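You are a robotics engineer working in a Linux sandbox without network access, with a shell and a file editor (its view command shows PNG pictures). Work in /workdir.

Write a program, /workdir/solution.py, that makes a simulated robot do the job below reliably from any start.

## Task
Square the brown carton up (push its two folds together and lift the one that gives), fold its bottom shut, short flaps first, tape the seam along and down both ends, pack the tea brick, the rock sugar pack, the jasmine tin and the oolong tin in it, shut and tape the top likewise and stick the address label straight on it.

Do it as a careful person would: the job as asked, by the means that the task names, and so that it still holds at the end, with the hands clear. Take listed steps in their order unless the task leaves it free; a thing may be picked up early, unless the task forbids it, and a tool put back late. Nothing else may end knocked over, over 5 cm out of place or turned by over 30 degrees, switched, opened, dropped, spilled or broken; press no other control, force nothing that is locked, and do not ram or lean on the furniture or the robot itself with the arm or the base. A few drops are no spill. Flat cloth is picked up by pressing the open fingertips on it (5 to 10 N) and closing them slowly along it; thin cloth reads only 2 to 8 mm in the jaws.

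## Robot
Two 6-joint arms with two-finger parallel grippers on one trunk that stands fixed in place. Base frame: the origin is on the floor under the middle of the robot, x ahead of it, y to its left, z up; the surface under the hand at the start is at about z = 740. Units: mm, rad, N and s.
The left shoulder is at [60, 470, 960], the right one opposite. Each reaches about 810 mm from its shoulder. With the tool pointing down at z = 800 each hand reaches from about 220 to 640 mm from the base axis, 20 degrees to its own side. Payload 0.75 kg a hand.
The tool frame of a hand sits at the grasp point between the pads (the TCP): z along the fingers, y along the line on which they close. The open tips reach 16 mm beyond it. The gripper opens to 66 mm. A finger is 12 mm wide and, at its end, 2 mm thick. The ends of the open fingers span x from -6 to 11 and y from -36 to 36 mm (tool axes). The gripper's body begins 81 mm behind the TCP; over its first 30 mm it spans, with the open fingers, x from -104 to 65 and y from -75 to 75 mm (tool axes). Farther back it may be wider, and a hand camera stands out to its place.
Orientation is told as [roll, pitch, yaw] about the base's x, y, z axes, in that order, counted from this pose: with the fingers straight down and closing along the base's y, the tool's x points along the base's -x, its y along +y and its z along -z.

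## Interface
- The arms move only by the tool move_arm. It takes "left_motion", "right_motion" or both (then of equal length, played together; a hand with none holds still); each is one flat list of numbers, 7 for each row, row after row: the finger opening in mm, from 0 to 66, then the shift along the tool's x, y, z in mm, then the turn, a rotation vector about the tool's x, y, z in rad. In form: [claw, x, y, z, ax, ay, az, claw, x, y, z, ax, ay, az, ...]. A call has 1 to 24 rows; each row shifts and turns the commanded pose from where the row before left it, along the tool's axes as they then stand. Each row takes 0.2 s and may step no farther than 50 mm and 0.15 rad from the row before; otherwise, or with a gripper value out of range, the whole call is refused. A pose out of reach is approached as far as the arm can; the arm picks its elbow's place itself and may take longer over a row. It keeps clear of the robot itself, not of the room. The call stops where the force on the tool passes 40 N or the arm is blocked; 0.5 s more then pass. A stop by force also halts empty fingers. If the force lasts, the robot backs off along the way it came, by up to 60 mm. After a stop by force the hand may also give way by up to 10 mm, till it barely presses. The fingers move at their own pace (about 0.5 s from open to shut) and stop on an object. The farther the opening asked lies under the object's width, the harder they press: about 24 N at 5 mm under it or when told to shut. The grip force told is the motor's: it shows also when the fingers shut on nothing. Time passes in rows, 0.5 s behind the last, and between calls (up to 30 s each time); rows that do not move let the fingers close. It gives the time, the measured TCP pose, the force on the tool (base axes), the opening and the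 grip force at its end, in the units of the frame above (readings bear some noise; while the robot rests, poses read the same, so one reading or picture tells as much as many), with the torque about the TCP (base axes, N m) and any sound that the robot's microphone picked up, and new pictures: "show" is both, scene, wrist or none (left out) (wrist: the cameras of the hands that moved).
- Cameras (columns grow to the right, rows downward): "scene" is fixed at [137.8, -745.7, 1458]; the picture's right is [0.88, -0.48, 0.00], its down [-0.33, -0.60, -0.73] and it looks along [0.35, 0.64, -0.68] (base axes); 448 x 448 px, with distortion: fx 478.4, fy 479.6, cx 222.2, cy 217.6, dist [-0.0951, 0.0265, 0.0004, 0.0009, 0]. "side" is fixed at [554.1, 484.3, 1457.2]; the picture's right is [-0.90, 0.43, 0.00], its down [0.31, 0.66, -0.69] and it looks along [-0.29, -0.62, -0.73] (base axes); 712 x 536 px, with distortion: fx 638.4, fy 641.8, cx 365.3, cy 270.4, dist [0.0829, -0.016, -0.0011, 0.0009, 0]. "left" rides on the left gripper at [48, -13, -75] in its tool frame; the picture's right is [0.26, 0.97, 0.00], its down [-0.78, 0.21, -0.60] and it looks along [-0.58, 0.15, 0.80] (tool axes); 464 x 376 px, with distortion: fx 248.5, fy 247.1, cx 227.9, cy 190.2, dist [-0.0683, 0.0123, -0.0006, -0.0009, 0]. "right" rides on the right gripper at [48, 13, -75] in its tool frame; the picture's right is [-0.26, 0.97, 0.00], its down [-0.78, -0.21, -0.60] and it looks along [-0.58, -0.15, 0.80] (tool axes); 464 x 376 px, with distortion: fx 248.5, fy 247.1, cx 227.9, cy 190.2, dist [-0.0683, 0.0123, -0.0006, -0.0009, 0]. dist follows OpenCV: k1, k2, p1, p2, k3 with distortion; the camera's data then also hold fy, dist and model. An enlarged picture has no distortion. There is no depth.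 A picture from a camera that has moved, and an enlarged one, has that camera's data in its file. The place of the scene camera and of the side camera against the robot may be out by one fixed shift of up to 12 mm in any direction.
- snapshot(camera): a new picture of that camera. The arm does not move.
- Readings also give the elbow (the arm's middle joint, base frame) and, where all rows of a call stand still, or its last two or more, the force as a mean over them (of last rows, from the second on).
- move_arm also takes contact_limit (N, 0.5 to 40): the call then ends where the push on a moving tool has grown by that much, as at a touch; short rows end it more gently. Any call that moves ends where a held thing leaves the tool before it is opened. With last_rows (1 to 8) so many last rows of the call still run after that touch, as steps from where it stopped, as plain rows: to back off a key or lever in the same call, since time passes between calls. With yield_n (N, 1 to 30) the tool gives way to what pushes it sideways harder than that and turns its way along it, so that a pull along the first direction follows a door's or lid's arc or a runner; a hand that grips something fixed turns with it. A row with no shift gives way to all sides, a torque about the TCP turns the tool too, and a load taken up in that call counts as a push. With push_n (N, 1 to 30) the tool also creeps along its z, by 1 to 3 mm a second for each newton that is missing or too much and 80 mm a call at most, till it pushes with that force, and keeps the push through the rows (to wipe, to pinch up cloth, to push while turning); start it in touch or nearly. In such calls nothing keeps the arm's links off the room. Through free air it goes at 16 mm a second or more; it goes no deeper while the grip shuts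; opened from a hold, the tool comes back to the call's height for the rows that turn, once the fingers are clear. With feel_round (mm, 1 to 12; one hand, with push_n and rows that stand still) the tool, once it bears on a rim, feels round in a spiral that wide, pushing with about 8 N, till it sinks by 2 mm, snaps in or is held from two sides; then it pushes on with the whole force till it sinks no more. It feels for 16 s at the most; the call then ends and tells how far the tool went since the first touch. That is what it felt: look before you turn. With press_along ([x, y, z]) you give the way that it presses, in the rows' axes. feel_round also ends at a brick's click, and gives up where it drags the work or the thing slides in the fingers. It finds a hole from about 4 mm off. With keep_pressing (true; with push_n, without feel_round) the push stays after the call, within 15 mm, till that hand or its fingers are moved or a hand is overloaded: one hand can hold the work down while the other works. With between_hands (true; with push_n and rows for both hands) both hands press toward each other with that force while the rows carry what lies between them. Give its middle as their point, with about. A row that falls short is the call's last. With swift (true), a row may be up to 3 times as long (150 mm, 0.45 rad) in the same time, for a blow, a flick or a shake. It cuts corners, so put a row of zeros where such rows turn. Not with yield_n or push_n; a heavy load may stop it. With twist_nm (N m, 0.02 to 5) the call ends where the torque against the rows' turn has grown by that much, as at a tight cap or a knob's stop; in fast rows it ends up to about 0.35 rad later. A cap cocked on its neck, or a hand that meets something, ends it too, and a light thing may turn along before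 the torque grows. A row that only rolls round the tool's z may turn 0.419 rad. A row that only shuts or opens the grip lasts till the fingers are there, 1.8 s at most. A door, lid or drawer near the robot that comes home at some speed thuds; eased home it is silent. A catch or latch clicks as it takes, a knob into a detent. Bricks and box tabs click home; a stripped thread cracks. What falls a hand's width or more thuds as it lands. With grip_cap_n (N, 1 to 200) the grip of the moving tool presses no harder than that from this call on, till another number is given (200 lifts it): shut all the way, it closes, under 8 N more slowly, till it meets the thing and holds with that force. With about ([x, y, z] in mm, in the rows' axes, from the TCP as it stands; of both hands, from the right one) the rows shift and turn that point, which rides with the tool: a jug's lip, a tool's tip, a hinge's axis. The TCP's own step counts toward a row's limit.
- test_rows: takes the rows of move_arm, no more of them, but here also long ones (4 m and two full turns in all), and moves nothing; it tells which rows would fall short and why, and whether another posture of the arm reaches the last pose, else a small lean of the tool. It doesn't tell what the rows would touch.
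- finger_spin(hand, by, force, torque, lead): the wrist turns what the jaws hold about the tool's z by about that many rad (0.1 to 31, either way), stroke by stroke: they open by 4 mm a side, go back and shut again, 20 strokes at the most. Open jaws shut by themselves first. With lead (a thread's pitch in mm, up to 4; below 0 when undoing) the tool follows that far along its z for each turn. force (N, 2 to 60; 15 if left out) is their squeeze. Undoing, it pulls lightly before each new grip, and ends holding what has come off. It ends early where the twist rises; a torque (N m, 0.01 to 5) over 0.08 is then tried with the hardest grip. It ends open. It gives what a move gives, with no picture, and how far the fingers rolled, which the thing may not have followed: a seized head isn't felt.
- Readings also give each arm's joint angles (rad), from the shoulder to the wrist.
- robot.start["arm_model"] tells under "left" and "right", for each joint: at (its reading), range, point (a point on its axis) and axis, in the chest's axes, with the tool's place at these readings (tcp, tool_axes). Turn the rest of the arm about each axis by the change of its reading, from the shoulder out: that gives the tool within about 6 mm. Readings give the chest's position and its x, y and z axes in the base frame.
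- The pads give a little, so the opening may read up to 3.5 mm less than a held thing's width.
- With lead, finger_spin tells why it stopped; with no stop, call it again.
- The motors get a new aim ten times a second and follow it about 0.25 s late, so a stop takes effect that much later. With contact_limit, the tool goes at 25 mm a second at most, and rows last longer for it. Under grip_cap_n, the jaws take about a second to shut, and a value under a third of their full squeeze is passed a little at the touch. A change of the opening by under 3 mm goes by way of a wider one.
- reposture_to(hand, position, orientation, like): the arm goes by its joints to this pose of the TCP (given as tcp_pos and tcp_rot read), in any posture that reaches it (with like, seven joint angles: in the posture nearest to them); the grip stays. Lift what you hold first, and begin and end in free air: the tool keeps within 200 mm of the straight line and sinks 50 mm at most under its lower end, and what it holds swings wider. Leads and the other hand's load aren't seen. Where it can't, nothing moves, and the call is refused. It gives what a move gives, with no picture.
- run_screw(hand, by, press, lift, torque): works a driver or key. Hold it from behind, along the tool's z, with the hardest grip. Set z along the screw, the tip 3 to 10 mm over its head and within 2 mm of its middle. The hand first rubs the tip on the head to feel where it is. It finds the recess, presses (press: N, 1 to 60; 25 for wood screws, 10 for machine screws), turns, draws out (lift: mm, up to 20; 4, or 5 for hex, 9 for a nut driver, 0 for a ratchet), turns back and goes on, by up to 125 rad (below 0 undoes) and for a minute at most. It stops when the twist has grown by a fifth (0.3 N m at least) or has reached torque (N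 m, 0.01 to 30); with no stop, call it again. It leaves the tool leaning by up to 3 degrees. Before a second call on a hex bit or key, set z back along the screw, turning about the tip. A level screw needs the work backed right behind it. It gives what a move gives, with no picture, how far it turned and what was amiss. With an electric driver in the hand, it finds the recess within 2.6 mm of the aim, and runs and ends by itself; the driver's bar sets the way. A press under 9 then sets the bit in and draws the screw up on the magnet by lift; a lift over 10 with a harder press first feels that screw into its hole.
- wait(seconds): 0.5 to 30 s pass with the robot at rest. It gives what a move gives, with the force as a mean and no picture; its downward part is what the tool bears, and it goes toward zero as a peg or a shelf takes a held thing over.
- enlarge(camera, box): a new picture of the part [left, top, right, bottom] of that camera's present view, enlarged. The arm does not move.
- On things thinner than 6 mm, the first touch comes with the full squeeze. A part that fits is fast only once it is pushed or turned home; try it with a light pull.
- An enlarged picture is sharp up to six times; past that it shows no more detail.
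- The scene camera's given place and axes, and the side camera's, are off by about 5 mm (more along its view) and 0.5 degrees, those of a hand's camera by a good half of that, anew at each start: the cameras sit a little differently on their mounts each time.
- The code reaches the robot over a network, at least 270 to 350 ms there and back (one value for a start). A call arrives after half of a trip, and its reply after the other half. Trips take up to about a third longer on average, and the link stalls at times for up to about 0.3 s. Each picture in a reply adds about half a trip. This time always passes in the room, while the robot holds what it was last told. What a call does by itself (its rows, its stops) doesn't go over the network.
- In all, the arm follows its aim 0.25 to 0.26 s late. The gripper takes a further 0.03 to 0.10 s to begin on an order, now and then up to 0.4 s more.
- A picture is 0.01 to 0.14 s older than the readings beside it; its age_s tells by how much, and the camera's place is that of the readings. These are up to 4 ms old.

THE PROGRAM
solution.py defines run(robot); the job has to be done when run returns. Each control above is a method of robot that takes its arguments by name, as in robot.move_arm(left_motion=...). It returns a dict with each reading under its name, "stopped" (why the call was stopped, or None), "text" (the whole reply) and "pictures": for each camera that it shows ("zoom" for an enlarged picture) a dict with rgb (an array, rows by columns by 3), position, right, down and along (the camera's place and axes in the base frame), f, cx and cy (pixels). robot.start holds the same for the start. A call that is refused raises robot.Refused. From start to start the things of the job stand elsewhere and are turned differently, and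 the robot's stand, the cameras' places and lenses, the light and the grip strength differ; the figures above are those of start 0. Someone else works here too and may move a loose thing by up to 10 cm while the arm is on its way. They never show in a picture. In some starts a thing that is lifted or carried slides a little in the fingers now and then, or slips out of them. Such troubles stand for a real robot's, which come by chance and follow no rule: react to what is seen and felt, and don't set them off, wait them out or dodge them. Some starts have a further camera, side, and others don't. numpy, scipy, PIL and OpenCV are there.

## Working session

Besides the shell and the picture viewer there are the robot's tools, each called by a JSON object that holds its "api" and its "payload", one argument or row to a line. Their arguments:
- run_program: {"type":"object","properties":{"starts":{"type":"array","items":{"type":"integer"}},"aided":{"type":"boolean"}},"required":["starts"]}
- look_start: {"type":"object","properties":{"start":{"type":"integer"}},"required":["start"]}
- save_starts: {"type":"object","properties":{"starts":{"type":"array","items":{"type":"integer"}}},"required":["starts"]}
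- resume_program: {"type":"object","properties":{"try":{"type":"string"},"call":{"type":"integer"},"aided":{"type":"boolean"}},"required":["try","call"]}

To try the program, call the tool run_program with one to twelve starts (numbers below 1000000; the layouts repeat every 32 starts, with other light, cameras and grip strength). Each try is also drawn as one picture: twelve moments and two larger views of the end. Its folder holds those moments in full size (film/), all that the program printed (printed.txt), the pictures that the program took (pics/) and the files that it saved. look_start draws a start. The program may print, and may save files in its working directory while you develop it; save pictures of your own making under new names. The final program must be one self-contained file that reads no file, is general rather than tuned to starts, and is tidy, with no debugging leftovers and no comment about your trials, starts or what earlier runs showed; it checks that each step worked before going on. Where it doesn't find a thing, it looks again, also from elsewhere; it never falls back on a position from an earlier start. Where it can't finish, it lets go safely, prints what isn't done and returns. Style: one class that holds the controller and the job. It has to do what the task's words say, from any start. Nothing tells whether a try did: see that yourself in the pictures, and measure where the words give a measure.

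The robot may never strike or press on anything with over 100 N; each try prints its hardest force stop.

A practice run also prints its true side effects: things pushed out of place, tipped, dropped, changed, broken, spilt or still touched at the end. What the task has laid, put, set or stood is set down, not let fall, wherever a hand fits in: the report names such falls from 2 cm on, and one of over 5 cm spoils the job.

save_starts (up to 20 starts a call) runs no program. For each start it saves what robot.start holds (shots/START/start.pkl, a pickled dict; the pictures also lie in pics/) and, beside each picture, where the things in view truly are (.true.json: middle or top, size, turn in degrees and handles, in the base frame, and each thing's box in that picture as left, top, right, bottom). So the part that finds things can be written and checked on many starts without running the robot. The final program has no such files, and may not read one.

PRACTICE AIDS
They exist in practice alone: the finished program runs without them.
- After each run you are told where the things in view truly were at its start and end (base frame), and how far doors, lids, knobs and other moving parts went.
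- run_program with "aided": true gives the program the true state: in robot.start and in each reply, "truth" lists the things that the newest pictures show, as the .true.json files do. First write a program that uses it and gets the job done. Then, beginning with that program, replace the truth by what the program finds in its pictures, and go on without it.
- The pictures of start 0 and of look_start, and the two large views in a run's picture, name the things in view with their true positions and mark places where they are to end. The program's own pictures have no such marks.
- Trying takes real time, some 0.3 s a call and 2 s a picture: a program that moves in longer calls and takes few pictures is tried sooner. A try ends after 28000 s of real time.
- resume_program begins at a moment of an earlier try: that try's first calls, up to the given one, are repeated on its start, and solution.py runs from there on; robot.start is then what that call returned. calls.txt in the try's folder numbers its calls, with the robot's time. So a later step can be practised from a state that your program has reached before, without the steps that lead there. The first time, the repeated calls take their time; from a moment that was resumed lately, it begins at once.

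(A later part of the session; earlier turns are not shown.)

```bash
cd /workdir && sed -n 1,330p src/c_control.py
```

```text
# ------------------------------------------------------------------------------------------- the controller and the job

class Packer:
    """Drives both arms through the job. All poses are in the frame that the calibration sets up."""

    def __init__(self, robot):
        self.robot, self.reading = robot, robot.start
        self.arms = {hand: SimpleNamespace(offset=np.zeros(6), shift=np.zeros(3), gap=WIDE, load=EMPTY)
                     for hand in HANDS}
        for hand in HANDS:
            self.take_over(hand, True)
        self.cameras = {name: SimpleNamespace(mount=np.zeros(6), tints=[], first=make_view(picture))
                        for name, picture in robot.start['pictures'].items()}
        self.fixed = [name for name in self.cameras if name not in HANDS]
        self.models = {name: models[0] for name, models in MODELS.items()}
        self.places, self.homes, self.obstacles, self.fallen = {}, {}, {}, set()
        self.sounds, self.lane, self.edge = [], 4.0, 0.0
        self.carton = SimpleNamespace(lying=True, sealed=False, shear=0.0, flaps=[0] * 4)
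        self.random = np.random.default_rng(0)

    # ---------------------------------------------------------------------------------------------------- readings

    def told_joints(self, hand):
        return np.delete(self.reading[hand + '_joint angles'], 2)

    def told_pose(self, hand):
        axes = Rotation.from_euler('xyz', self.reading[hand + '_tcp_rot']).as_matrix() @ DOWN
        return np.array(self.reading[hand + '_tcp_pos'], float), axes

    def joints(self, hand):
        return self.told_joints(hand) + self.arms[hand].offset

    def pose_at(self, hand, joints):
        position, axes = forward(hand, joints)[:2]
        return position + self.arms[hand].shift, axes

    def pose(self, hand):
        """Where the tool is."""
        return self.pose_at(hand, self.joints(hand))

    def aim(self, hand):
        """Where the tool is meant to be."""
        return self.pose_at(hand, self.arms[hand].goal)

    def tip(self, hand):
        position, axes = self.pose(hand)
        return position + axes @ self.arms[hand].load.tip

    def opening(self, hand):
        return self.reading[hand + '_finger_gap']

    def solve(self, hand, position, axes, flipped=None):
        flipped = self.arms[hand].goal[4] < 0 if flipped is None else flipped
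        return inverse(hand, position - self.arms[hand].shift, axes, flipped)

    # ------------------------------------------------------------------------------------------------------ moving

    def take_over(self, hand, stopped=False):
        """Goes on from where the arm stands. After a stop the robot's own command lies there too."""
        arm = self.arms[hand]
        arm.goal, arm.trim, arm.force = self.joints(hand), np.zeros(6), np.zeros(3)
        if stopped:
            arm.command, arm.ordered, arm.sense = self.told_joints(hand), self.told_joints(hand), np.zeros(6)

    def order(self, hand, joints, force):
        """The joint command under which the soft arm stands at those joints while its tip exerts that force."""
        arm = self.arms[hand]
        position, axes = forward(hand, joints + np.vstack([np.zeros(6), np.eye(6) * 1e-4]))[:2]
        work = (position + axes @ arm.load.tip) @ force + (position + axes @ arm.load.middle)[:, 2] * arm.load.weight
        return joints - arm.offset + arm.trim + (work[1:] - work[0]) * 10 / STIFFNESS

    def allow_for_lag(self, hand, joints):
        """The command that brings the joints to those angles against their friction and the arm's weight."""
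        arm, load = self.arms[hand], gravity_load(hand, joints)
        arm.sense, arm.ordered = np.clip(arm.sense + (joints - arm.ordered) / 0.003, -1, 1), joints
        return joints + arm.sense * (FRICTION[0] + FRICTION[1] * np.abs(load)) + SAG * load

    def play(self, tracks, **options):
        """Sends lists of joint commands, one for each hand, split into rows that the robot takes."""
        rows = {hand: [] for hand in tracks}
        for commands in zip(*tracks.values()):
            lines = {hand: (self.arms[hand].command, self.allow_for_lag(hand, q)) for hand, q in zip(tracks, commands)}
            count = max(rows_needed(hand, *line) for hand, line in lines.items())
            for hand, line in lines.items():
                positions, axes = forward(hand, np.linspace(*line, count + 1))[:2]
                rows[hand] += [[self.arms[hand].gap, *((positions[k + 1] - positions[k]) @ axes[k]),
                                *rotation_vector(axes[k].T @ axes[k + 1])] for k in range(count)]
                self.arms[hand].command = line[1]
        total, show = max(map(len, rows.values())), options.pop('show', 'none')
        for first in range(0, total, 24):
            motions = {hand + '_motion': np.ravel(own[first:first + 24]).tolist() for hand, own in rows.items()}
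            self.reading = self.robot.move_arm(**motions, **options, show=show if first + 24 >= total else 'none')
            lines = self.reading['text'].split('\n')
            self.sounds += [line for line in lines if 'heard' in line]
            stop = self.reading['stopped'] or next((line for line in lines if 'short' in line), None)
            if stop:
                for hand in tracks:
                    self.take_over(hand, True)
                raise Trouble(f'the arm stopped: {stop}')

    def reposture(self, hand):
        """Sends an arm to its goal by its joints. Unlike rows, which are steps, this sets the robot's command outright."""
        arm = self.arms[hand]
        command = self.allow_for_lag(hand, self.order(hand, arm.goal, arm.force))
        position, axes = forward(hand, command)[:2]
        try:
            self.reading = self.robot.reposture_to(
                hand=hand, position=position.tolist(), like=np.insert(command, 2, 0).tolist(),
                orientation=Rotation.from_matrix(axes @ DOWN).as_euler('xyz').tolist())
            arm.command = command
        except self.robot.Refused:
            self.take_over(hand)
            raise Trouble(f'the {hand} arm cannot take that posture')

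    def move(self, ways, step=40, **options):
        """Takes each hand on straight lines through its poses, with rows of that many mm.

        A pose may carry a third item, the force to exert there; without it the force stays as it is.
        """
        state = {hand: (self.arms[hand].goal, self.arms[hand].force) for hand in ways}
        tracks = {hand: [] for hand in ways}
        for targets in zip(*ways.values()):
            legs, count = {}, 1
            for hand, (position, axes, *force) in zip(ways, targets):
                here = self.pose_at(hand, state[hand][0])
                push = force[0] - state[hand][1] if force else np.zeros(3)
                legs[hand] = here, position - here[0], rotation_vector(here[1].T @ axes), push
                length = max(np.linalg.norm(v) * scale for v, scale in zip(legs[hand][1:], (1, 150, 2.5)))
                count = max(count, int(np.ceil(length / step)))
            t = np.arange(1, count + 1)[:, None] / count
            for hand, (here, shift, twist, push) in legs.items():
                joints, slack = self.solve(hand, here[0] + t * shift, here[1] @ rotation(t * twist))
                if slack.min() < 0 or to_limits(joints - self.arms[hand].offset).min() < 0:
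                    raise Trouble(f'a pose is out of the {hand} arm\'s reach')
                forces = state[hand][1] + t * push
                tracks[hand] += [self.order(hand, q, force) for q, force in zip(joints, forces)]
                state[hand] = joints[-1], forces[-1]
        for hand in ways:
            self.arms[hand].goal, self.arms[hand].force = state[hand]
        self.play(tracks, **options)

    def go(self, hand, *poses, **options):
        self.move({hand: poses}, **options)

    def shift(self, hand, by, **options):
        self.go(hand, shifted(self.aim(hand), by), **options)

    def grip(self, hand, gap, **options):
        self.arms[hand].gap = gap
        self.play({hand: [self.arms[hand].ordered]}, **options)
        return self.opening(hand)

    def settle(self, *hands, within=2.0):
        """Trims the commands of hands until they stand where they are meant to."""
        for _ in range(4):
            tracks = {}
            for hand in hands:
                arm, (position, axes), aim = self.arms[hand], self.pose(hand), self.aim(hand)
                error = np.linalg.norm(position - aim[0] + (axes - aim[1]) @ arm.load.tip)
                if error > 22:
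                    raise Trouble(f'the {hand} hand is held up')
                if error > within:
                    arm.trim = np.clip(arm.trim + arm.goal - self.joints(hand), -0.06, 0.06)
                    tracks[hand] = [self.order(hand, arm.goal, arm.force)]
            if not tracks:
                return
            self.play(tracks)

    def hold(self, hand, name, origin, axes):
        """Notes that a hand holds a thing, whose place is given in the tool's axes."""
        model = self.models[name]
        points = np.vstack([grid(low, high, (3, 3, 2)) for low, high in model.boxes])
        self.obstacles.pop(name, None)
        self.fallen.discard(name)
        self.arms[hand].load = SimpleNamespace(name=name, origin=origin, axes=axes, points=origin + points @ axes.T,
                                               tip=origin + axes @ model.tip, middle=origin + axes @ model.middle,
                                               weight=model.weight)

    def carrying(self, hand, origin, axes):
        """The tool pose that puts what a hand holds at that place."""
        load = self.arms[hand].load
        return by_tip(origin, axes @ load.axes.T, load.origin)

    def carried(self, hand):
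        """The place of what a hand holds."""
        load, (position, axes) = self.arms[hand].load, self.pose(hand)
        return position + axes @ load.origin, axes @ load.axes

    # ---------------------------------------------------------------------------------------------------- planning

    def boxes(self, *ignore, unseen=False):
        """The boxes round the things on the table, and if asked round what has not been seen yet."""
        ignore += () if unseen else ('unseen',)
        return [box for name, own in self.obstacles.items() if name not in ignore for box in own]

    @contextmanager
    def keeping_out(self, low, high):
        """Plans made meanwhile keep out of the box between two corners, given in the carton's axes."""
        self.obstacles['sweep'] = [block(self.places['carton'], low, high)]
        try:
            yield
        finally:
            del self.obstacles['sweep']

    def spheres(self, hand, joints, gap=None):
        arm = self.arms[hand]
        points = np.vstack([hand_points(arm.gap if gap is None else gap), arm.load.points])
        centres, radii = arm_spheres(hand, joints, points)
        return centres + arm.shift, radii

    def clearance(self, hand, joints, gap=None, ignore=()):
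        """For each set of joint angles, the arm's least distance from the room, the robot and the things."""
        centres, radii = self.spheres(hand, joints, gap)
        distances = [distance_to(box, centres) for box in ROBOT_BODY + self.boxes(*ignore, unseen=True)]
        if 'table' not in ignore:
            distances.append(centres[..., 2] - TABLE)
        if OTHER[hand] not in ignore:
            others, sizes = self.spheres(OTHER[hand], self.arms[OTHER[hand]].goal)
            distances.append((cdist(centres.reshape(-1, 3), others) - sizes - 15).min(1).reshape(centres.shape[:-1]))
        return (np.min(distances, 0) - radii).min(-1)

    def room(self, hand, plans, flipped=None, **options):
        """For each list of poses, the least of its clearance and of what is left of the arm's reach and joint travel."""
        if not len(plans):
            raise Trouble(f'the {hand} hand has nowhere to go')
        joints, slack = self.solve(hand, *(np.array([[pose[k] for pose in plan] for plan in plans]) for k in (0, 1)),
                                   flipped)
        off_base = np.linalg.norm((forward(hand, joints)[3] - SHOULDER[hand])[..., :2], axis=-1) - 170
        room = np.min([slack * 2 - 10, joint_room(joints - self.arms[hand].offset) * 200, off_base], 0).min(1)
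        room[(np.abs(np.diff(joints, axis=1)) > 2.5).any((1, 2))] = -100
        usable = room >= min(0, room.max())
        room[usable] = np.minimum(room[usable], self.clearance(hand, joints[usable], **options).min(1))
        return room

    def choose(self, hand, make, *choices, enough=20, least=0, **options):
        """The poses that make gives for the choices with enough room, or else the most; earlier choices are preferred."""
        ranks = list(product(*(range(len(values)) for values in choices)))
        plans = [make(*(values[k] for values, k in zip(choices, rank))) for rank in ranks]
        room = self.room(hand, plans, **options)
        best = (np.minimum(room, enough) - np.sum(ranks, 1) * 0.7).argmax()
        self.left_room = room[best], [values[k] for values, k in zip(choices, ranks[best])], plans[best]  # DEV
        if room[best] < least:
            raise Trouble(f'the {hand} hand has no room')
        return plans[best]

    def route(self, hand, goal, margin):
        """Joint waypoints from the arm's goal to a new one that keep the margin, as far as the two ends allow."""
        ends = np.array([self.arms[hand].goal, goal])
        at_ends = self.clearance(hand, ends)

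        def clear(joints):
            away = np.linalg.norm((joints[:, None] - ends) * JOINT_LEVER, axis=2)
            return self.clearance(hand, joints) >= np.minimum((at_ends - 3 + away * 0.12).min(1), margin)

        def passable(a, b):
            return clear(np.linspace(a, b, int(np.linalg.norm((b - a) * JOINT_LEVER) / 18) + 3)).all()

        if passable(*ends):
            return [goal]
        nodes = list(ends)
        for position, axes in (self.pose_at(hand, q) for q in ends):
            home = unit((SHOULDER[hand] - position) * [1, 1, 0])
            steps = grid((0, 0, 0), (180, 140, 200), (4, 3, 3))[1:] @ [Z, -axes[:, 2], home]
            nodes += list(self.solve(hand, position + steps, axes)[0])
        mixed = ends[0] + self.random.random((400, 6)) * (ends[1] - ends[0])
        nodes = np.vstack([nodes, mixed + self.random.normal((0, -0.3, 0, 0, 0, 0), 0.35, (400, 6))])
        usable = (joint_room(nodes) > 0.05) & (nodes[:, 4] * goal[4] > 0) & clear(nodes)
        nodes = np.vstack([ends, nodes[2:][usable[2:]]])
        costs, checked = cdist(nodes * JOINT_LEVER, nodes * JOINT_LEVER) + 60, set()
        for _ in range(600):
            before = dijkstra(costs ** 1.3, indices=1, return_predecessors=True)[1]
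            if before[0] < 0:
                break
            path = [0]
            while path[-1] != 1:
                path.append(before[path[-1]])
            for edge in zip(path, path[1:]):
                if edge not in checked and not passable(*nodes[list(edge)]):
                    costs[edge] = costs[edge[::-1]] = np.inf
                    break
                checked.add(edge)
            else:
                return list(nodes[path[1:]])
        raise Trouble(f'there is no free way for the {hand} arm')

    def travel(self, hand, goal, gap=None, margin=40, **options):
        """Takes a hand through free air to a pose, or to a set of joint angles."""
        arm = self.arms[hand]
        if isinstance(goal, tuple):
            goal, slack = self.solve(hand, *goal)
            if slack < 0 or joint_room(goal - arm.offset) < -0.03:
                raise Trouble(f'a pose is out of the {hand} arm\'s reach')
        arm.gap = arm.gap if gap is None or arm.load.name else gap
        if goal[4] * arm.goal[4] < 0:
            self.travel(hand, self.crossing(hand, arm.goal[4] < 0))
            self.cross_wrist(hand)
        way = self.route(hand, goal, margin)
        arm.goal, arm.trim, arm.force = goal, np.zeros(6), np.zeros(3)
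        self.play({hand: [self.order(hand, q, arm.force) for q in way + [goal]]}, **options)

    @staticmethod
    def crossing(hand, flipped):
        return CROSSING * MIRROR[hand] * np.r_[1, 1, 1, 1, -1 if flipped else 1, 1]

    def cross_wrist(self, hand):
        """Takes a wrist through its straight posture and bends it the other way."""
        arm = self.arms[hand]
        arm.goal, arm.trim = self.crossing(hand, arm.goal[4] > 0), np.zeros(6)
        self.reposture(hand)
        if np.abs(self.joints(hand) - arm.goal).max() > 0.25:
            self.take_over(hand, True)
            raise Trouble('the wrist did not bend over')

    def back_off(self, hand):
        """Draws a hand away from whatever it touches. It keeps hold of a thing that it carries."""
        arm = self.arms[hand]
        self.take_over(hand)
        if arm.load.name and self.opening(hand) < 12:
            self.note(arm.load.name, np.r_[self.carried(hand)[0][:2], 0])
            self.fallen.add(arm.load.name)
            arm.load = EMPTY
        if not arm.load.name and self.opening(hand) > 1 and self.reading[hand + '_grasp_force'] > 3:
            self.grip(hand, min(self.opening(hand) + 20, WIDE))
        if self.room(hand, [[self.aim(hand)]])[0] < 25:
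            ways = [[shifted(backed(self.aim(hand), back * t), Z * up * t) for t in (0.3, 0.6, 1)]
                    for back, up in ((70, 0), (60, 30), (30, 60), (0, 70), (35, 10), (0, 30))]
            self.go(hand, *ways[np.argmax(self.room(hand, ways) - np.arange(len(ways)))], step=15)
        if self.room(hand, [[self.aim(hand)]], ignore=('carton',))[0] > 0:
```

```bash
cd /workdir && sed -n 330,610p src/c_control.py
```

```text
        if self.room(hand, [[self.aim(hand)]], ignore=('carton',))[0] > 0:
            self.reposture(hand)

    def attempt(self, step, *arguments, tries=4):
        """Does a step; if it goes wrong, the hands back off and it is begun again."""
        for left in range(tries)[::-1]:
            try:
                return step(*arguments)
            except Trouble as trouble:
                if not left:
                    raise
                print(f'Once more, as {trouble}.')
            for hand in HANDS:
                with suppress(Trouble):
                    self.back_off(hand)

    # ----------------------------------------------------------------------------------------------------- looking

    def camera_pose(self, view, offset, shift, mount):
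        """Where a picture was taken from, given the errors of the arm's readings and of the camera's mount."""
        told = true = self.cameras[view.camera].first.told
        if view.camera in HANDS:
            position, axes = forward(view.camera, view.joints + offset)[:2]
            told, true = ((p + a @ HAND_CAMERA[view.camera][0], a) for p, a in (view.tool, (position + shift, axes)))
        position, axes = nudged(true, mount)
        change = axes @ told[1].T
        return position + change @ (view.told[0] - told[0]), change @ view.told[1]

    def locate(self, view):
        arm = self.arms.get(view.camera, SimpleNamespace(offset=0, shift=0))
        view.pose = self.camera_pose(view, arm.offset, arm.shift, self.cameras[view.camera].mount)

    def view(self, name, picture):
        view, camera = make_view(picture), self.cameras[name]
        view.camera = name
        if name in HANDS:
            view.joints, view.tool = self.told_joints(name), self.told_pose(name)
        self.locate(view)
        tint = table_tint(view) if len(camera.tints) < 9 else None
        camera.tints += [] if tint is None else [tint]
        view.warmth, view.masks = colour_masks(view.rgb, np.median(camera.tints or [PLAIN_TINT], 0))
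        return view

    def snap(self, *names):
        return [self.view(name, self.robot.snapshot(camera=name)['pictures'][name]) for name in names]

    def viewpoints(self, hand, target, distances, tilts, azimuths=range(0, 360, 30), margin=50):
        """Joint angles at which a hand's camera has the target in view ahead of the fingers."""
        ray = frame(HAND_CAMERA[hand][1], X)
        poses = []
        for tilt in tilts:
            for azimuth in azimuths:
                along = heading(azimuth) * sin(tilt) - Z * cos(tilt)
                for roll in range(0, 360, 30):
                    axes = frame(along, heading(azimuth + 180)) @ turn(Z, roll) @ ray.T
                    poses += [(target - along * d - axes @ HAND_CAMERA[hand][0], axes) for d in distances]
        joints, slack = self.solve(hand, *map(np.array, zip(*poses)))
        joints = joints[(slack > 35) & (joint_room(joints) > 0.25)]
        joints = joints[self.clearance(hand, joints) > margin] if len(joints) else joints
        if not len(joints):
            raise Trouble(f'the {hand} camera cannot be brought to bear')
        positions, axes = self.pose_at(hand, joints)
        boxes = [box for box in self.boxes() if distance_to(box, target) > 10]
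        unseen = hidden(boxes, (positions + axes @ HAND_CAMERA[hand][0])[:, None], target + ring(25, 25, 0)).sum(1)
        return joints[unseen == unseen.min()]

    def look_from(self, hand, goal):
        self.travel(hand, goal, WIDE, show='wrist')
        return self.view(hand, self.reading['pictures'][hand])

    def look_at(self, hand, target, distances=(260, 340, 420), tilts=(15, 30, 45), **options):
        """A picture of the target from the nearest good viewpoint."""
        joints = self.viewpoints(hand, target, distances, tilts, **options)
        return self.look_from(hand, joints[np.linalg.norm((joints - self.arms[hand].goal) * JOINT_LEVER, axis=1).argmin()])

    def park(self, *hands):
        for hand in hands or HANDS:
            if np.any(self.arms[hand].goal != PARKED[hand]):
                self.travel(hand, PARKED[hand], WIDE)

    # ------------------------------------------------------------------------------------------------- calibration

    def adjust(self, views, place, reaches):
        """Fits the errors of both arms and of all cameras, and the flat carton's place, to the carton's outline."""
        names = list(self.cameras)
        spread = np.concatenate([(50, 50, 10)] + [ARM_SPREAD if name in HANDS else FIXED_SPREAD for name in names])
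        values = np.zeros(len(spread))

        def errors_of(name, scaled):
            first = 3 + 15 * names.index(name)
            return np.split((scaled * spread)[first:first + 15], [6, 9])

        def carton(scaled):
            return [placed(part, place + (scaled * spread)[:3]) for part in flat_shape()]

        def errors(scaled):
            corners = np.vstack(carton(scaled))
            return np.concatenate([misses(edges, corners, self.camera_pose(edges.view, *errors_of(edges.view.camera,
                                   scaled))) * edges.scale * 0.5 for edges in matches] + [scaled])

        for reach in reaches:
            matches = [match(view, carton(values), reach) for view in views]
            result = least_squares(errors, values, loss='soft_l1', max_nfev=12)
            values = result.x
            for name in names:
                offset, shift, self.cameras[name].mount = errors_of(name, values)
                if name in HANDS:
                    self.arms[name].goal = self.arms[name].goal + offset - self.arms[name].offset
                    self.arms[name].offset, self.arms[name].shift = offset, shift
            for view in views:
                self.locate(view)
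        corners = np.vstack(carton(values))
        agreeing = [(np.abs(misses(edges, corners)) < 2.5).sum() / max(1, len(edges.edges)) for edges in matches]
        return place + (values * spread)[:3], np.array(agreeing)

    def calibrate(self):
        """Looks at the flat carton from many postures to learn how far the arms and cameras are from their readings."""
        self.obstacles = {'unseen': [block((0, 0, 0), (150, -900, 0), (900, 900, 110)),
                                     block((0, 0, 0), (540, -900, 0), (900, 900, 450))]}
        for hand in HANDS:
            self.reposture(hand)
        self.park()
        views = self.snap(*self.cameras)
        place = find_flat([view for view in views if view.camera in self.fixed])
        for hand in HANDS:
            candidates = self.viewpoints(hand, placed(np.zeros(3), place), (300, 380, 460), (10, 25, 40, 52), margin=40)
            for joints in spread_out(candidates, 9):
                views.append(self.look_from(hand, joints))
            self.park(hand)
        for view in views:
            if view.camera in HANDS:
                sight(view, [placed(part, place) for part in flat_shape()])
        place, agreeing = self.adjust(views, place, (8, 4, 2.5))
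        if np.sort(agreeing)[2] < 0.7:
            raise Trouble('the pictures of the carton do not agree')
        self.note_flat(place)
        return views

    # ------------------------------------------------------------------------------------------------- the things

    def note(self, name, place):
        self.places[name] = np.array(place, float)
        self.obstacles[name] = [block(place, *corners) for corners in self.models[name].boxes]

    def note_seen(self, name, place):
        """A thing belongs where it is first seen, or where someone else has put it since."""
        if name not in self.homes or name not in self.fallen and apart(place, self.places[name], 30, 180):
            self.homes[name] = place
        self.note(name, place)

    def spots(self, name, model, low, high, pitch=16):
        """Places between two corners of the table where a thing may stand, clear of the other things."""
        points = grid((*low, TABLE + 10), (*high, TABLE + 10), (*((np.array(high) - low) // pitch + 1).astype(int), 1))
        for box in self.boxes(name):
            points = points[distance_to(box, points) > 8]
        return np.vstack([np.c_[points[:, :2], np.full(len(points), yaw)] for yaw in model.yaws])

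    def note_flat(self, place):
        self.places['carton'] = place
        self.obstacles['carton'] = [block(place, (-190, -131, 0), (190, 131, 14))]

    def carton_parts(self, shear, flaps):
        """The squared carton's panels about its place. Its x points left, its y toward the robot."""
        parts = tube_shape(flaps, [90 * self.carton.sealed] * 4, shear)
        parts = [part @ turn(X, -90 * self.carton.lying).T for part in parts]
        return [part - Z * np.vstack(parts)[:, 2].min() for part in parts]

    def note_carton(self, place, **state):
        vars(self.carton).update(state)
        corners = np.vstack(self.carton_parts(self.carton.shear, self.carton.flaps))
        self.places['carton'] = np.array([*place[:2], wrap(place[2])])
        self.obstacles['carton'] = [block(place, corners.min(0), corners.max(0))]

    def fit_carton(self, views, flaps):
        """Fits the carton with its flaps at about those angles: place, shear and flap angles, and the agreement."""
        def shape(values):
            return [placed(part, values) for part in self.carton_parts(values[3], values[4:])]

        known, shear = self.places['carton'], self.carton.shear
        points = np.vstack([part[::2] * 0.8 + part.mean(0) * 0.2 for part in self.carton_parts(shear, flaps)])
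        sought = search(views, 'card', points, places_near(known, 120, 30, (17, 17, 7)))[0]
        return [fit(views, shape, np.r_[place, shear, flaps], (20, 20, 8, 5, 6, 6, 6, 6), outside=('table', 'white', 'dark'))
                for place in (known, sought)]

    def see_carton(self, hands=HANDS, states=()):
        """Finds the squared carton anew with the fixed cameras and those hands' cameras.

        Its flaps may be as last noted or in one of those states.
        """
        if hands:
            self.park(*hands)
        views = self.snap(*hands, *self.fixed)
        fits = [result for flaps in (self.carton.flaps, *states) for result in self.fit_carton(views, flaps)]
        values, agreeing = max(fits, key=lambda result: result[1])
        self.seen = views, values, agreeing
        self.cs()
        if agreeing < 0.4:
            raise Trouble('the carton does not look as it should')
        self.note_carton(values[:3], shear=values[3], flaps=np.clip(values[4:], -45, 90))

    def on_carton(self, point, axes, force=(0, 0, 0), tip=None, place=None):
        """A pose with its force, all given in the carton's axes."""
        place, shear = self.places['carton'] if place is None else place, self.carton.shear
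        point = np.array([point[0] + point[1] * sin(shear), point[1] * cos(shear), point[2]])
        return *by_tip(placed(point, place), turn(Z, place[2]) @ axes, tip), turn(Z, place[2]) @ force

    def spot(self, name, views):
        """Notes where a thing is, if those pictures show it. One that has fallen may lie on any side."""
        region, expected = REGIONS.get(name, REGIONS['goods']), self.places.get(name)
        models = MODELS[name] if name in self.fallen else [self.models[name]]
        found = [(*find(views, model, self.spots(name, model, *region), self.boxes(name), expected), model)
                 for model in models]
        place, agreeing, model = max(found, key=lambda result: result[1])
        self.spotted(name, views, found)  # DEV
        if place is not None:
            self.models[name] = model
            self.note_seen(name, place)
        return place is not None

    def seek(self, name, views):
        """Finds a thing on the table, in the pictures at hand or else in new ones from one place after another."""
        low, high = REGIONS.get(name, REGIONS['goods'])
        for stand in grid((*low, TABLE), (*high, TABLE), (5, 7, 1))[[17, 12, 22, 15, 19, 8, 26, 11, 24]]:
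            if self.spot(name, views):
                return
            self.fallen.add(name)
            hand = 'left' if stand[1] > -100 else 'right'
            with suppress(Trouble):
                self.park(OTHER[hand])
                views = views[-2:] + [self.look_at(hand, stand, (340, 420, 500))]
        raise Trouble(f'the {name} is not to be seen')

    def see(self, name):
        """Looks at a thing from close by, and once more if it has been moved."""
        for _ in range(2):
            middle = placed(self.models[name].points.mean(0), self.places[name])
            hand = 'left' if middle[1] > -60 else 'right'
            self.park(OTHER[hand])
            self.seek(name, [*self.snap(*self.fixed), self.look_at(hand, middle)])
            if np.linalg.norm(placed(self.models[name].points.mean(0), self.places[name]) - middle) < 50:
                break
        return self.places[name]

    def see_again(self, name, views):
        """By how much a thing is off its noted place in pictures taken just before it is gripped."""
        model, place = self.models[name], self.places[name]
        spots = self.spots(name, model, place[:2] - 112, place[:2] + 112)
        seen = find(views, model, spots, self.boxes(name), place)
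        self.spotted(name, views, [(*seen, model)])  # DEV
        if seen[0] is not None:
            self.note_seen(name, seen[0])
            change = np.r_[(seen[0] - place)[:2], 0 if model.round else wrap(seen[0][2] - place[2], 180)]
            if np.linalg.norm(change) < 14:
                return change
        raise Trouble(f'the {name} has been moved')

    def survey(self):
        """Calibrates, and finds the things on the table and the table's front edge."""
        views = self.calibrate()
        for hand, y, tilts in (('left', 80, (25, 35)), ('left', 240, (0, 15)), ('right', -540, (0, 15))):
            views.append(self.look_at(hand, np.array([420, y, TABLE]), (380, 440), tilts))
        views += self.snap(*self.fixed)
        for name in MODELS:
            self.seek(name, views)
        self.fallen.clear()
        del self.obstacles['unseen']
        points = grid((150, -650, TABLE), (330, 350, TABLE), (37, 40, 1)).reshape(37, 40, 3)
        shown = sum(sample(view.masks['table'], project(view, points)) for view in views).sum(1)
        self.edge = points[np.argmax(shown > shown.max() / 2), 0, 0]

    def free_around(self, points, ignore=('carton',)):
        """For each set of points, its least distance from the things on the table."""
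        return np.min([distance_to(box, points).min(-1) for box in self.boxes(*ignore)], 0)
```

```bash
cd /workdir && sed -n 64,125p src/b_vision.py | head -0; sed -n 1,70p src/b_vision.py | tail -62; cat src/d_square.py
```

```text
GOODS = {'tea brick': (85, 52, 26), 'rock sugar pack': (75, 50, 36),
         'jasmine tin': (54, 54, 40), 'oolong tin': (54, 54, 40)}
SLOTS = {'tea brick': (37, -25, -41, 27), 'rock sugar pack': (-41, 28, 139, 30),    # in the carton: x, y, yaw, and the
         'jasmine tin': (-68, -35, -137, 38), 'oolong tin': (68, 35, 43, 38)}       # tilt at which the hand fits in
LABEL_HEIGHT, LABEL_SPOT, BOARD_LEAN = 75.0, np.array([0.0, -38, 0]), 28.0
GUN_GRIP, GUN_NOSE, ON_GUN, ROLLER = np.array([55.0, 0, 25]), np.array([247.0, -33.5, 0]), np.diag([1.0, -1, -1]), 12.0
GUN_STANDS = ((500, -600), (470, -640), (540, -640), (480, -550), (540, -570))     # where the gun is stood on its nose
GUN_CLEARINGS = np.array([(360, -500, -35), (370, -470, -60), (350, -560, -15)])    # where it may be laid over
SPRUNG, SHUT = [88, 88, 52, 52], [90] * 4                       # the flaps: folded and let go, and held down


def flat_shape():
    """The flat carton; x runs from the fold that stays to the one that gives."""
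    parts = []
    for x, z, half, hinge, slope in ((-80, 1.5, 110, HINGE_LONG, 0), (110, 4.75, 80, HINGE_SHORT, -2),
                                     (-110, 8, 80, HINGE_SHORT, -2), (80, 11, 110, HINGE_LONG, 0)):
        panels = [grid((-half, -hinge, -1.5), (half, hinge, 1.5))]
        panels += [grid((3.7 - half, side * hinge, -1.5), (half - 3.7, side * (hinge + FLAP), 1.5)) for side in (-1, 1)]
        parts += [panel @ turn(Y, slope).T + [x, 0, z] for panel in panels]
    return parts


def tube_shape(upper, lower, shear=0.0):
    """The squared carton about the middle of its walls, with x along its length and z up its walls.

    The flaps' angles run from 0 (open) to 90 (shut), in the order +x, -x, +y, -y.
    """
    parts = []
    for k, (out, reach, half, hinge) in enumerate(((X, HALF_LONG, 80, HINGE_SHORT), (-X, HALF_LONG, 80, HINGE_SHORT),
                                                   (Y, HALF_WIDE, 110, HINGE_LONG), (-Y, HALF_WIDE, 110, HINGE_LONG))):
        along = np.cross(Z, out)
        parts.append(grid((-1.5, -half, -hinge), (1.5, half, hinge)) @ [out, along, Z] + out * reach)
        for up, angle in ((Z, upper[k]), (-Z, lower[k])):
            axes = [out * cos(angle) + up * sin(angle), along, up * cos(angle) - out * sin(angle)]
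            parts.append(grid((-1.5, 3.7 - half, 0), (1.5, half - 3.7, FLAP)) @ axes + out * reach + up * hinge)
    return [part @ [X, X * sin(shear) + Y * cos(shear), Z] for part in parts]


def ring(half_x, half_y, z):
    return np.array([p for p in grid((-1, -1, 0), (1, 1, 0), (5, 5, 1)) if abs(p).max() == 1]) * (half_x, half_y, 0) + Z * z


def thing(**looks):
    """The model of a thing: its convex parts, the boxes round it, its colour and points that show that colour."""
    return SimpleNamespace(**{'around': None, 'inside': 'lit', 'outside': ('table', 'dark'), 'round': False, **looks})


def goods_model(name, length, width, height):
    """One of the goods as it rests with those measures."""
    low, high = (-length / 2, -width / 2, 0), (length / 2, width / 2, height)
    part = grid(low, high)
    points = grid((9 - length / 2, 9 - width / 2, height), (length / 2 - 9, width / 2 - 9, height), (4, 3, 1))
    if length == width:
        part, points = drum(0, 0, width / 2, 0, height), drum(0, 0, 19, height * 0.6, height)[::3]
    elif length == height:
        part, points = drum(0, 0, height / 2, -width / 2, width / 2) @ turn(X, 90) + Z * height / 2, points * 0.8
    return thing(parts=[part], boxes=[(low, high)], colour=name, points=points, round=length == width,
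                 yaws=[0] if length == width else range(0, 180, 20), tip=np.zeros(3), middle=Z * height / 2, weight=0.8,
                 length=length, width=width, height=height)


def goods_models(name):

    # --------------------------------------------------------------------------------------------------- squaring

    def see_flat(self):
        self.park()
        self.note_flat(find_flat(self.snap(*HANDS, 'scene'), self.places['carton']))
        return self.places['carton']

    def fold_poses(self, place):
        """Poses with the shut fingertips at the folds: two of the left hand at the one that stays, with its tips
        turned thin and turned broad, and one of the right hand at the one that gives."""
        stays, gives = placed(X * -190, place), placed(X * 190, place)
        return (by_tip(stays + Z, lean(place[2], 28, -90)), by_tip(stays + Z * 3, lean(place[2], 29, 180)),
                by_tip(gives + Z * 4, lean(place[2] + 180, 22, 180), TIP_EDGE))

    def flat_goal(self, place):
        """Where the flat carton leaves room for both hands and for its own opening."""
        rim = np.vstack([ring(190, 130, 8), grid((-145, -130, 8), (145, 130, 8), (4, 2, 1))])
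        walls = [grid((-190 - up, -130, up), (0, 130, 0), (1, 9, 1)) for up in np.linspace(0, 115, 5)]
        poses = self.fold_poses((0, 0, 0))
        hands = [position - Z * TABLE + hand_points(0) @ axes.T + X * away
                 for (position, axes), away in zip(poses, (-10, -10, 15))]
        goals = np.vstack([place, grid((340, -330, -102), (440, -180, -72), (6, 16, 6))])
        room = self.free_around(swept(np.vstack([rim, *walls, *hands]), goals))
        change = goals - place
        change[:, 2] = wrap(change[:, 2])
        way = np.min([self.free_around(swept(rim, place + change * t)) for t in (0.2, 0.4, 0.6, 0.8)], 0)
        support = swept(grid((-200, -50, 0), (200, 50, 0)), goals)[..., 0].min(1) - self.edge
        wrists = swept([backed(poses[0], HAND_LENGTH)[0] - Z * TABLE], goals)[:, 0] - self.arms['left'].shift
        reach = UPPER_ARM + FOREARM - np.linalg.norm(wrists - SHOULDER['left'], axis=1)
        scores = np.minimum.reduce([room, way + 10, support + 5, reach - 12, np.full(len(goals), 16)])
        scores -= np.linalg.norm((goals - FLAT_PLACE) * (0.1, 0.06, 0.35), axis=1)
        scores[0] += 5
        return goals[scores.argmax()]

    def dragging_ways(self, stops):
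        """Poses in which the shut fingertips of each hand follow a spot of the flat carton through those places."""
        def way(hand, spots):
            def plan(points, swing, tilt):
                return [by_tip(point, lean(bearing(points[2] - SHOULDER[hand]) + swing, tilt)) for point in points]

            return self.choose(hand, plan, spots, (0, 20, -20, 40), (25, 35, 45, 52), gap=0,
                               ignore=('table', 'carton', OTHER[hand]))

        tracks = np.swapaxes(swept(np.vstack([ring(150, 85, 9), ring(110, 40, 9)]), stops), 0, 1)
        left = way('left', tracks[np.linalg.norm(tracks - SHOULDER['left'], axis=2).max(1).argsort()[:16]])
        opposite = 1.5 * placed(np.zeros(3), stops[0]) - 0.5 * left[0][0]
        return {'left': left, 'right': way('right', tracks[np.linalg.norm(tracks[:, 0] - opposite, axis=1).argsort()[:3]])}

    def slide_flat(self):
        """Slides the flat carton under two fingertips to where it can be opened."""
        share = 1.0
        for _ in range(5):
            place = self.see_flat()
            change = way_to(place, self.flat_goal(place))
            print(self.robot.calls, 'flat', place, 'true', self.true_flat() - place, 'change', change, share)  # DEV
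            if not change.any():
                return
            stops = place + np.linspace(0, min(share, 45 / (abs(change[2]) + 1)), 5)[:, None] * change
            try:
                ways, share = self.dragging_ways(stops), 1.0
            except Trouble:
                share /= 2
                continue
            for hand, way in ways.items():
                self.travel(hand, shifted(way[0], Z * 30), 0)
            self.settle(*HANDS, within=4)
            self.move({hand: [(*way[0], Z * -6)] for hand, way in ways.items()}, step=12)
            drag = {hand: unit(way[-1][0] - way[0][0]) * 1.5 - Z * 6 for hand, way in ways.items()}
            self.move({hand: [(*pose, drag[hand]) for pose in way[1:]] for hand, way in ways.items()}, step=12)
            self.move({hand: [(*shifted(way[-1], Z * 70), Z * 0)] for hand, way in ways.items()})
            self.note_flat(stops[-1])
        self.see_flat()

    def touch_down(self, hand, pose, force):
        """Lowers a hand to a pose on the table, and tells by how much the table is higher than was thought."""
        self.go(hand, (*shifted(pose, -Z * 3), -Z * force), step=8)
        higher = self.pose(hand)[0][2] - pose[0][2]
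        print('   touch', hand, round(higher, 1), self.true_flat() - self.places['carton'])  # DEV
        if higher > 4:
            raise Trouble(f'the {hand} fingertips came down on something')
        return higher

    def check_fold(self, lag):
        """The right fingertips must have the fold against them, neither holding them back nor letting them run on."""
        if np.linalg.norm(self.pose('right')[0] - self.aim('right')[0]) > lag:
            away = heading(self.places['carton'][2]) * 15
            self.move({hand: [(*self.pose(hand), Z * 0), shifted(self.pose(hand), away * side + Z * 8),
                              shifted(self.pose(hand), away * side * 2 + Z * 70)]
                       for hand, side in (('left', -1), ('right', 1))}, step=10)
            raise Trouble('the fold did not come up')

    def open_tube(self, height):
        """Pushes the flat carton's folds together and lifts the one that gives, on past upright as card springs back.

        The fold only gives if the right fingertips, that high above the table, meet it between its two layers.
        """
        place = self.places['carton']
        toward = -heading(place[2])
        left, broad, right = self.fold_poses(place)
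        left, right = shifted(left, toward * 12), shifted(right, -toward * 14)
        self.travel('left', shifted(left, Z * 45), 0)
        self.travel('right', shifted(right, Z * 45), 0)
        self.move({'left': [shifted(left, Z * 14)], 'right': [shifted(right, Z * 14)]}, step=15)
        self.settle(*HANDS, within=2.5)
        self.touch_down('left', left, 6)
        right = shifted(right, Z * (self.touch_down('right', right, 12) + height))
        self.go('right', (*right, Z * 0), step=8)
        self.settle('right', within=1)
        left, right = shifted(left, -toward * 10 - Z * 3), shifted(right, toward * 14)
        self.move({'left': [(*left, -Z * 6), (*left, -Z * 6 - toward * 12)],
                   'right': [right, (*right, toward * 15)]}, step=5)
        self.rep('push'); self.tr()  # DEV
        hinge = placed(X * 30 + Z * 3, place) + toward * 4

        def arc(angle, push, down=0.0, radius=160.0):
            point = hinge + radius * (Z * sin(angle) - toward * cos(angle))
            return *by_tip(point, right[1], TIP_EDGE), toward * push - Z * down

        self.go('right', shifted(right, Z * 22), step=3)
        self.rep('lift'); self.tr()  # DEV
        self.check_fold(20)
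        self.move({'left': [(*left, -Z * 6 - toward * 3)], 'right': [arc(25, 7)]}, step=5)
        self.go('right', arc(40, 6, 1), step=6)
        self.rep('40'); self.tr()  # DEV
        self.check_fold(17)
        left = shifted(broad, toward * 8 - Z * 3)
        self.move({'left': [left], 'right': [arc(50, 6, 3)]}, step=16)
        self.go('right', arc(60, 6, 6), arc(72, 6, 11), arc(84, 5, 18), step=8)
        self.rep('84'); self.tr()  # DEV
        self.check_fold(16)
        self.move({'left': [(*shifted(left, toward * 8 + Z * 12), Z * 0), shifted(left, toward * 35 + Z * 60),
                            shifted(left, toward * 110 + Z * 150), shifted(left, toward * 170 + Z * 200)],
                   'right': [arc(87, 4, 19), arc(93, 2, 18), arc(99, 0, 15), arc(105, 0, 12)]}, step=25)
        self.go('right', arc(115, 0, 9), arc(125, 0, 7), arc(134, 0, 7), step=8)
        self.robot.wait(seconds=10)
        self.rep('137'); self.tr()  # DEV
        self.go('right', arc(125, 0, 4), arc(110, 0, 3), arc(98, 0, 2), arc(90, 0, 0, 166), step=6)
        self.go('right', arc(84, 0, 0, 180), arc(78, 0, 0, 215), step=10)
        self.note_carton(np.r_[placed(X * -80, place)[:2], place[2] + 180], lying=True, shear=5, flaps=[0] * 4)

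    def square_up(self):
        heights = iter((6.7, 5.3, 8, 6.7, 4, 9.3))

        def once():
            self.slide_flat()
            self.open_tube(next(heights))

        self.attempt(once, tries=6)

    def work_place(self):
        """Where the carton is best shut, taped and turned over: within reach of both arms and clear of the things."""
        body = np.vstack([ring(120, 90, 20), ring(120, 135, 60), grid((120, -90, 70), (190, 90, 70), (2, 5, 1))])
        best, low, high = WORK_PLACES[self.carton.sealed]
        goals = grid((*low, best[2]), (*high, best[2]), (7, 11, 1))
        support = swept(ring(113, 83, 0), goals)[..., 0].min(1) - self.edge
        scores = np.minimum.reduce([self.free_around(swept(body, goals)), support + 25, np.full(len(goals), 25)])
        return goals[(scores - np.linalg.norm(goals - best, axis=1) * 0.2).argmax()]

    def stand_up(self):
        """Takes the carton by its far long flap, the upper one while it lies, and stands it square at the work place."""
        self.see_carton()
        carton, start, goal = self.carton, self.places['carton'], self.work_place()
        far, change, self.homes['carton'] = self.middle_height(), way_to(start, goal), goal

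        def plan(along, skew, roll):
            poses = []
            for t, lift in ((0, 0), (0.02, 8), (0.2, 14), (0.4, 12), (0.6, 10), (0.8, 10), (1, 10)):
                tilt, shear = 90 * (1 - t) * carton.lying, carton.shear * (1 - t)
                height = far * cos(tilt) + (HALF_WIDE * cos(shear) + 1.5) * sin(tilt) + lift
                point = turn(X, -tilt) @ (along - HALF_WIDE * sin(shear), -HALF_WIDE * cos(shear), HINGE_LONG + FLAP - 15)
                axes = turn(X, -tilt * 8 / 9) @ turn(Y, skew) @ DOWN @ turn(Z, roll)
                poses.append((placed(point + Z * height, start + change * t), turn(Z, start[2] + change[2] * t) @ axes))
            return [backed(poses[0], 50)] + poses + [shifted(poses[-1], Z * 42)]

        way = self.choose('right', plan, (0, 25, 50), (0, -15, 15, -30, 30), (0, 180), gap=50, ignore=('carton',))
        self.travel('right', way[0], 50)
        self.settle('right')
        self.go('right', way[1], step=20)
        if not 1 < self.grip('right', 0) < 7:
            self.grip('right', 50)
            self.go('right', way[0])
            raise Trouble('the flap was missed')
        self.go('right', *way[2:-1], step=18)
        self.settle('right', within=3)
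        self.go('right', (*shifted(way[-2], -Z * 10), -Z * 2), step=6)
        self.note_carton(goal, lying=False, shear=0.0)
        self.rep('set'); self.tr()
        if not carton.sealed:
            push = [self.on_carton((HALF_LONG + off, 55, far + 25), lean(180, 33)) for off in (62, -12, 40)]
            self.travel('left', push[0][:2], 0)
            self.go('left', push[1], step=8)
            self.rep('square'); self.tr()
            self.go('left', push[2], step=8)
            self.rep('back'); self.tr()
        self.grip('right', 40)
        self.go('right', (*way[-1], Z * 0))
```

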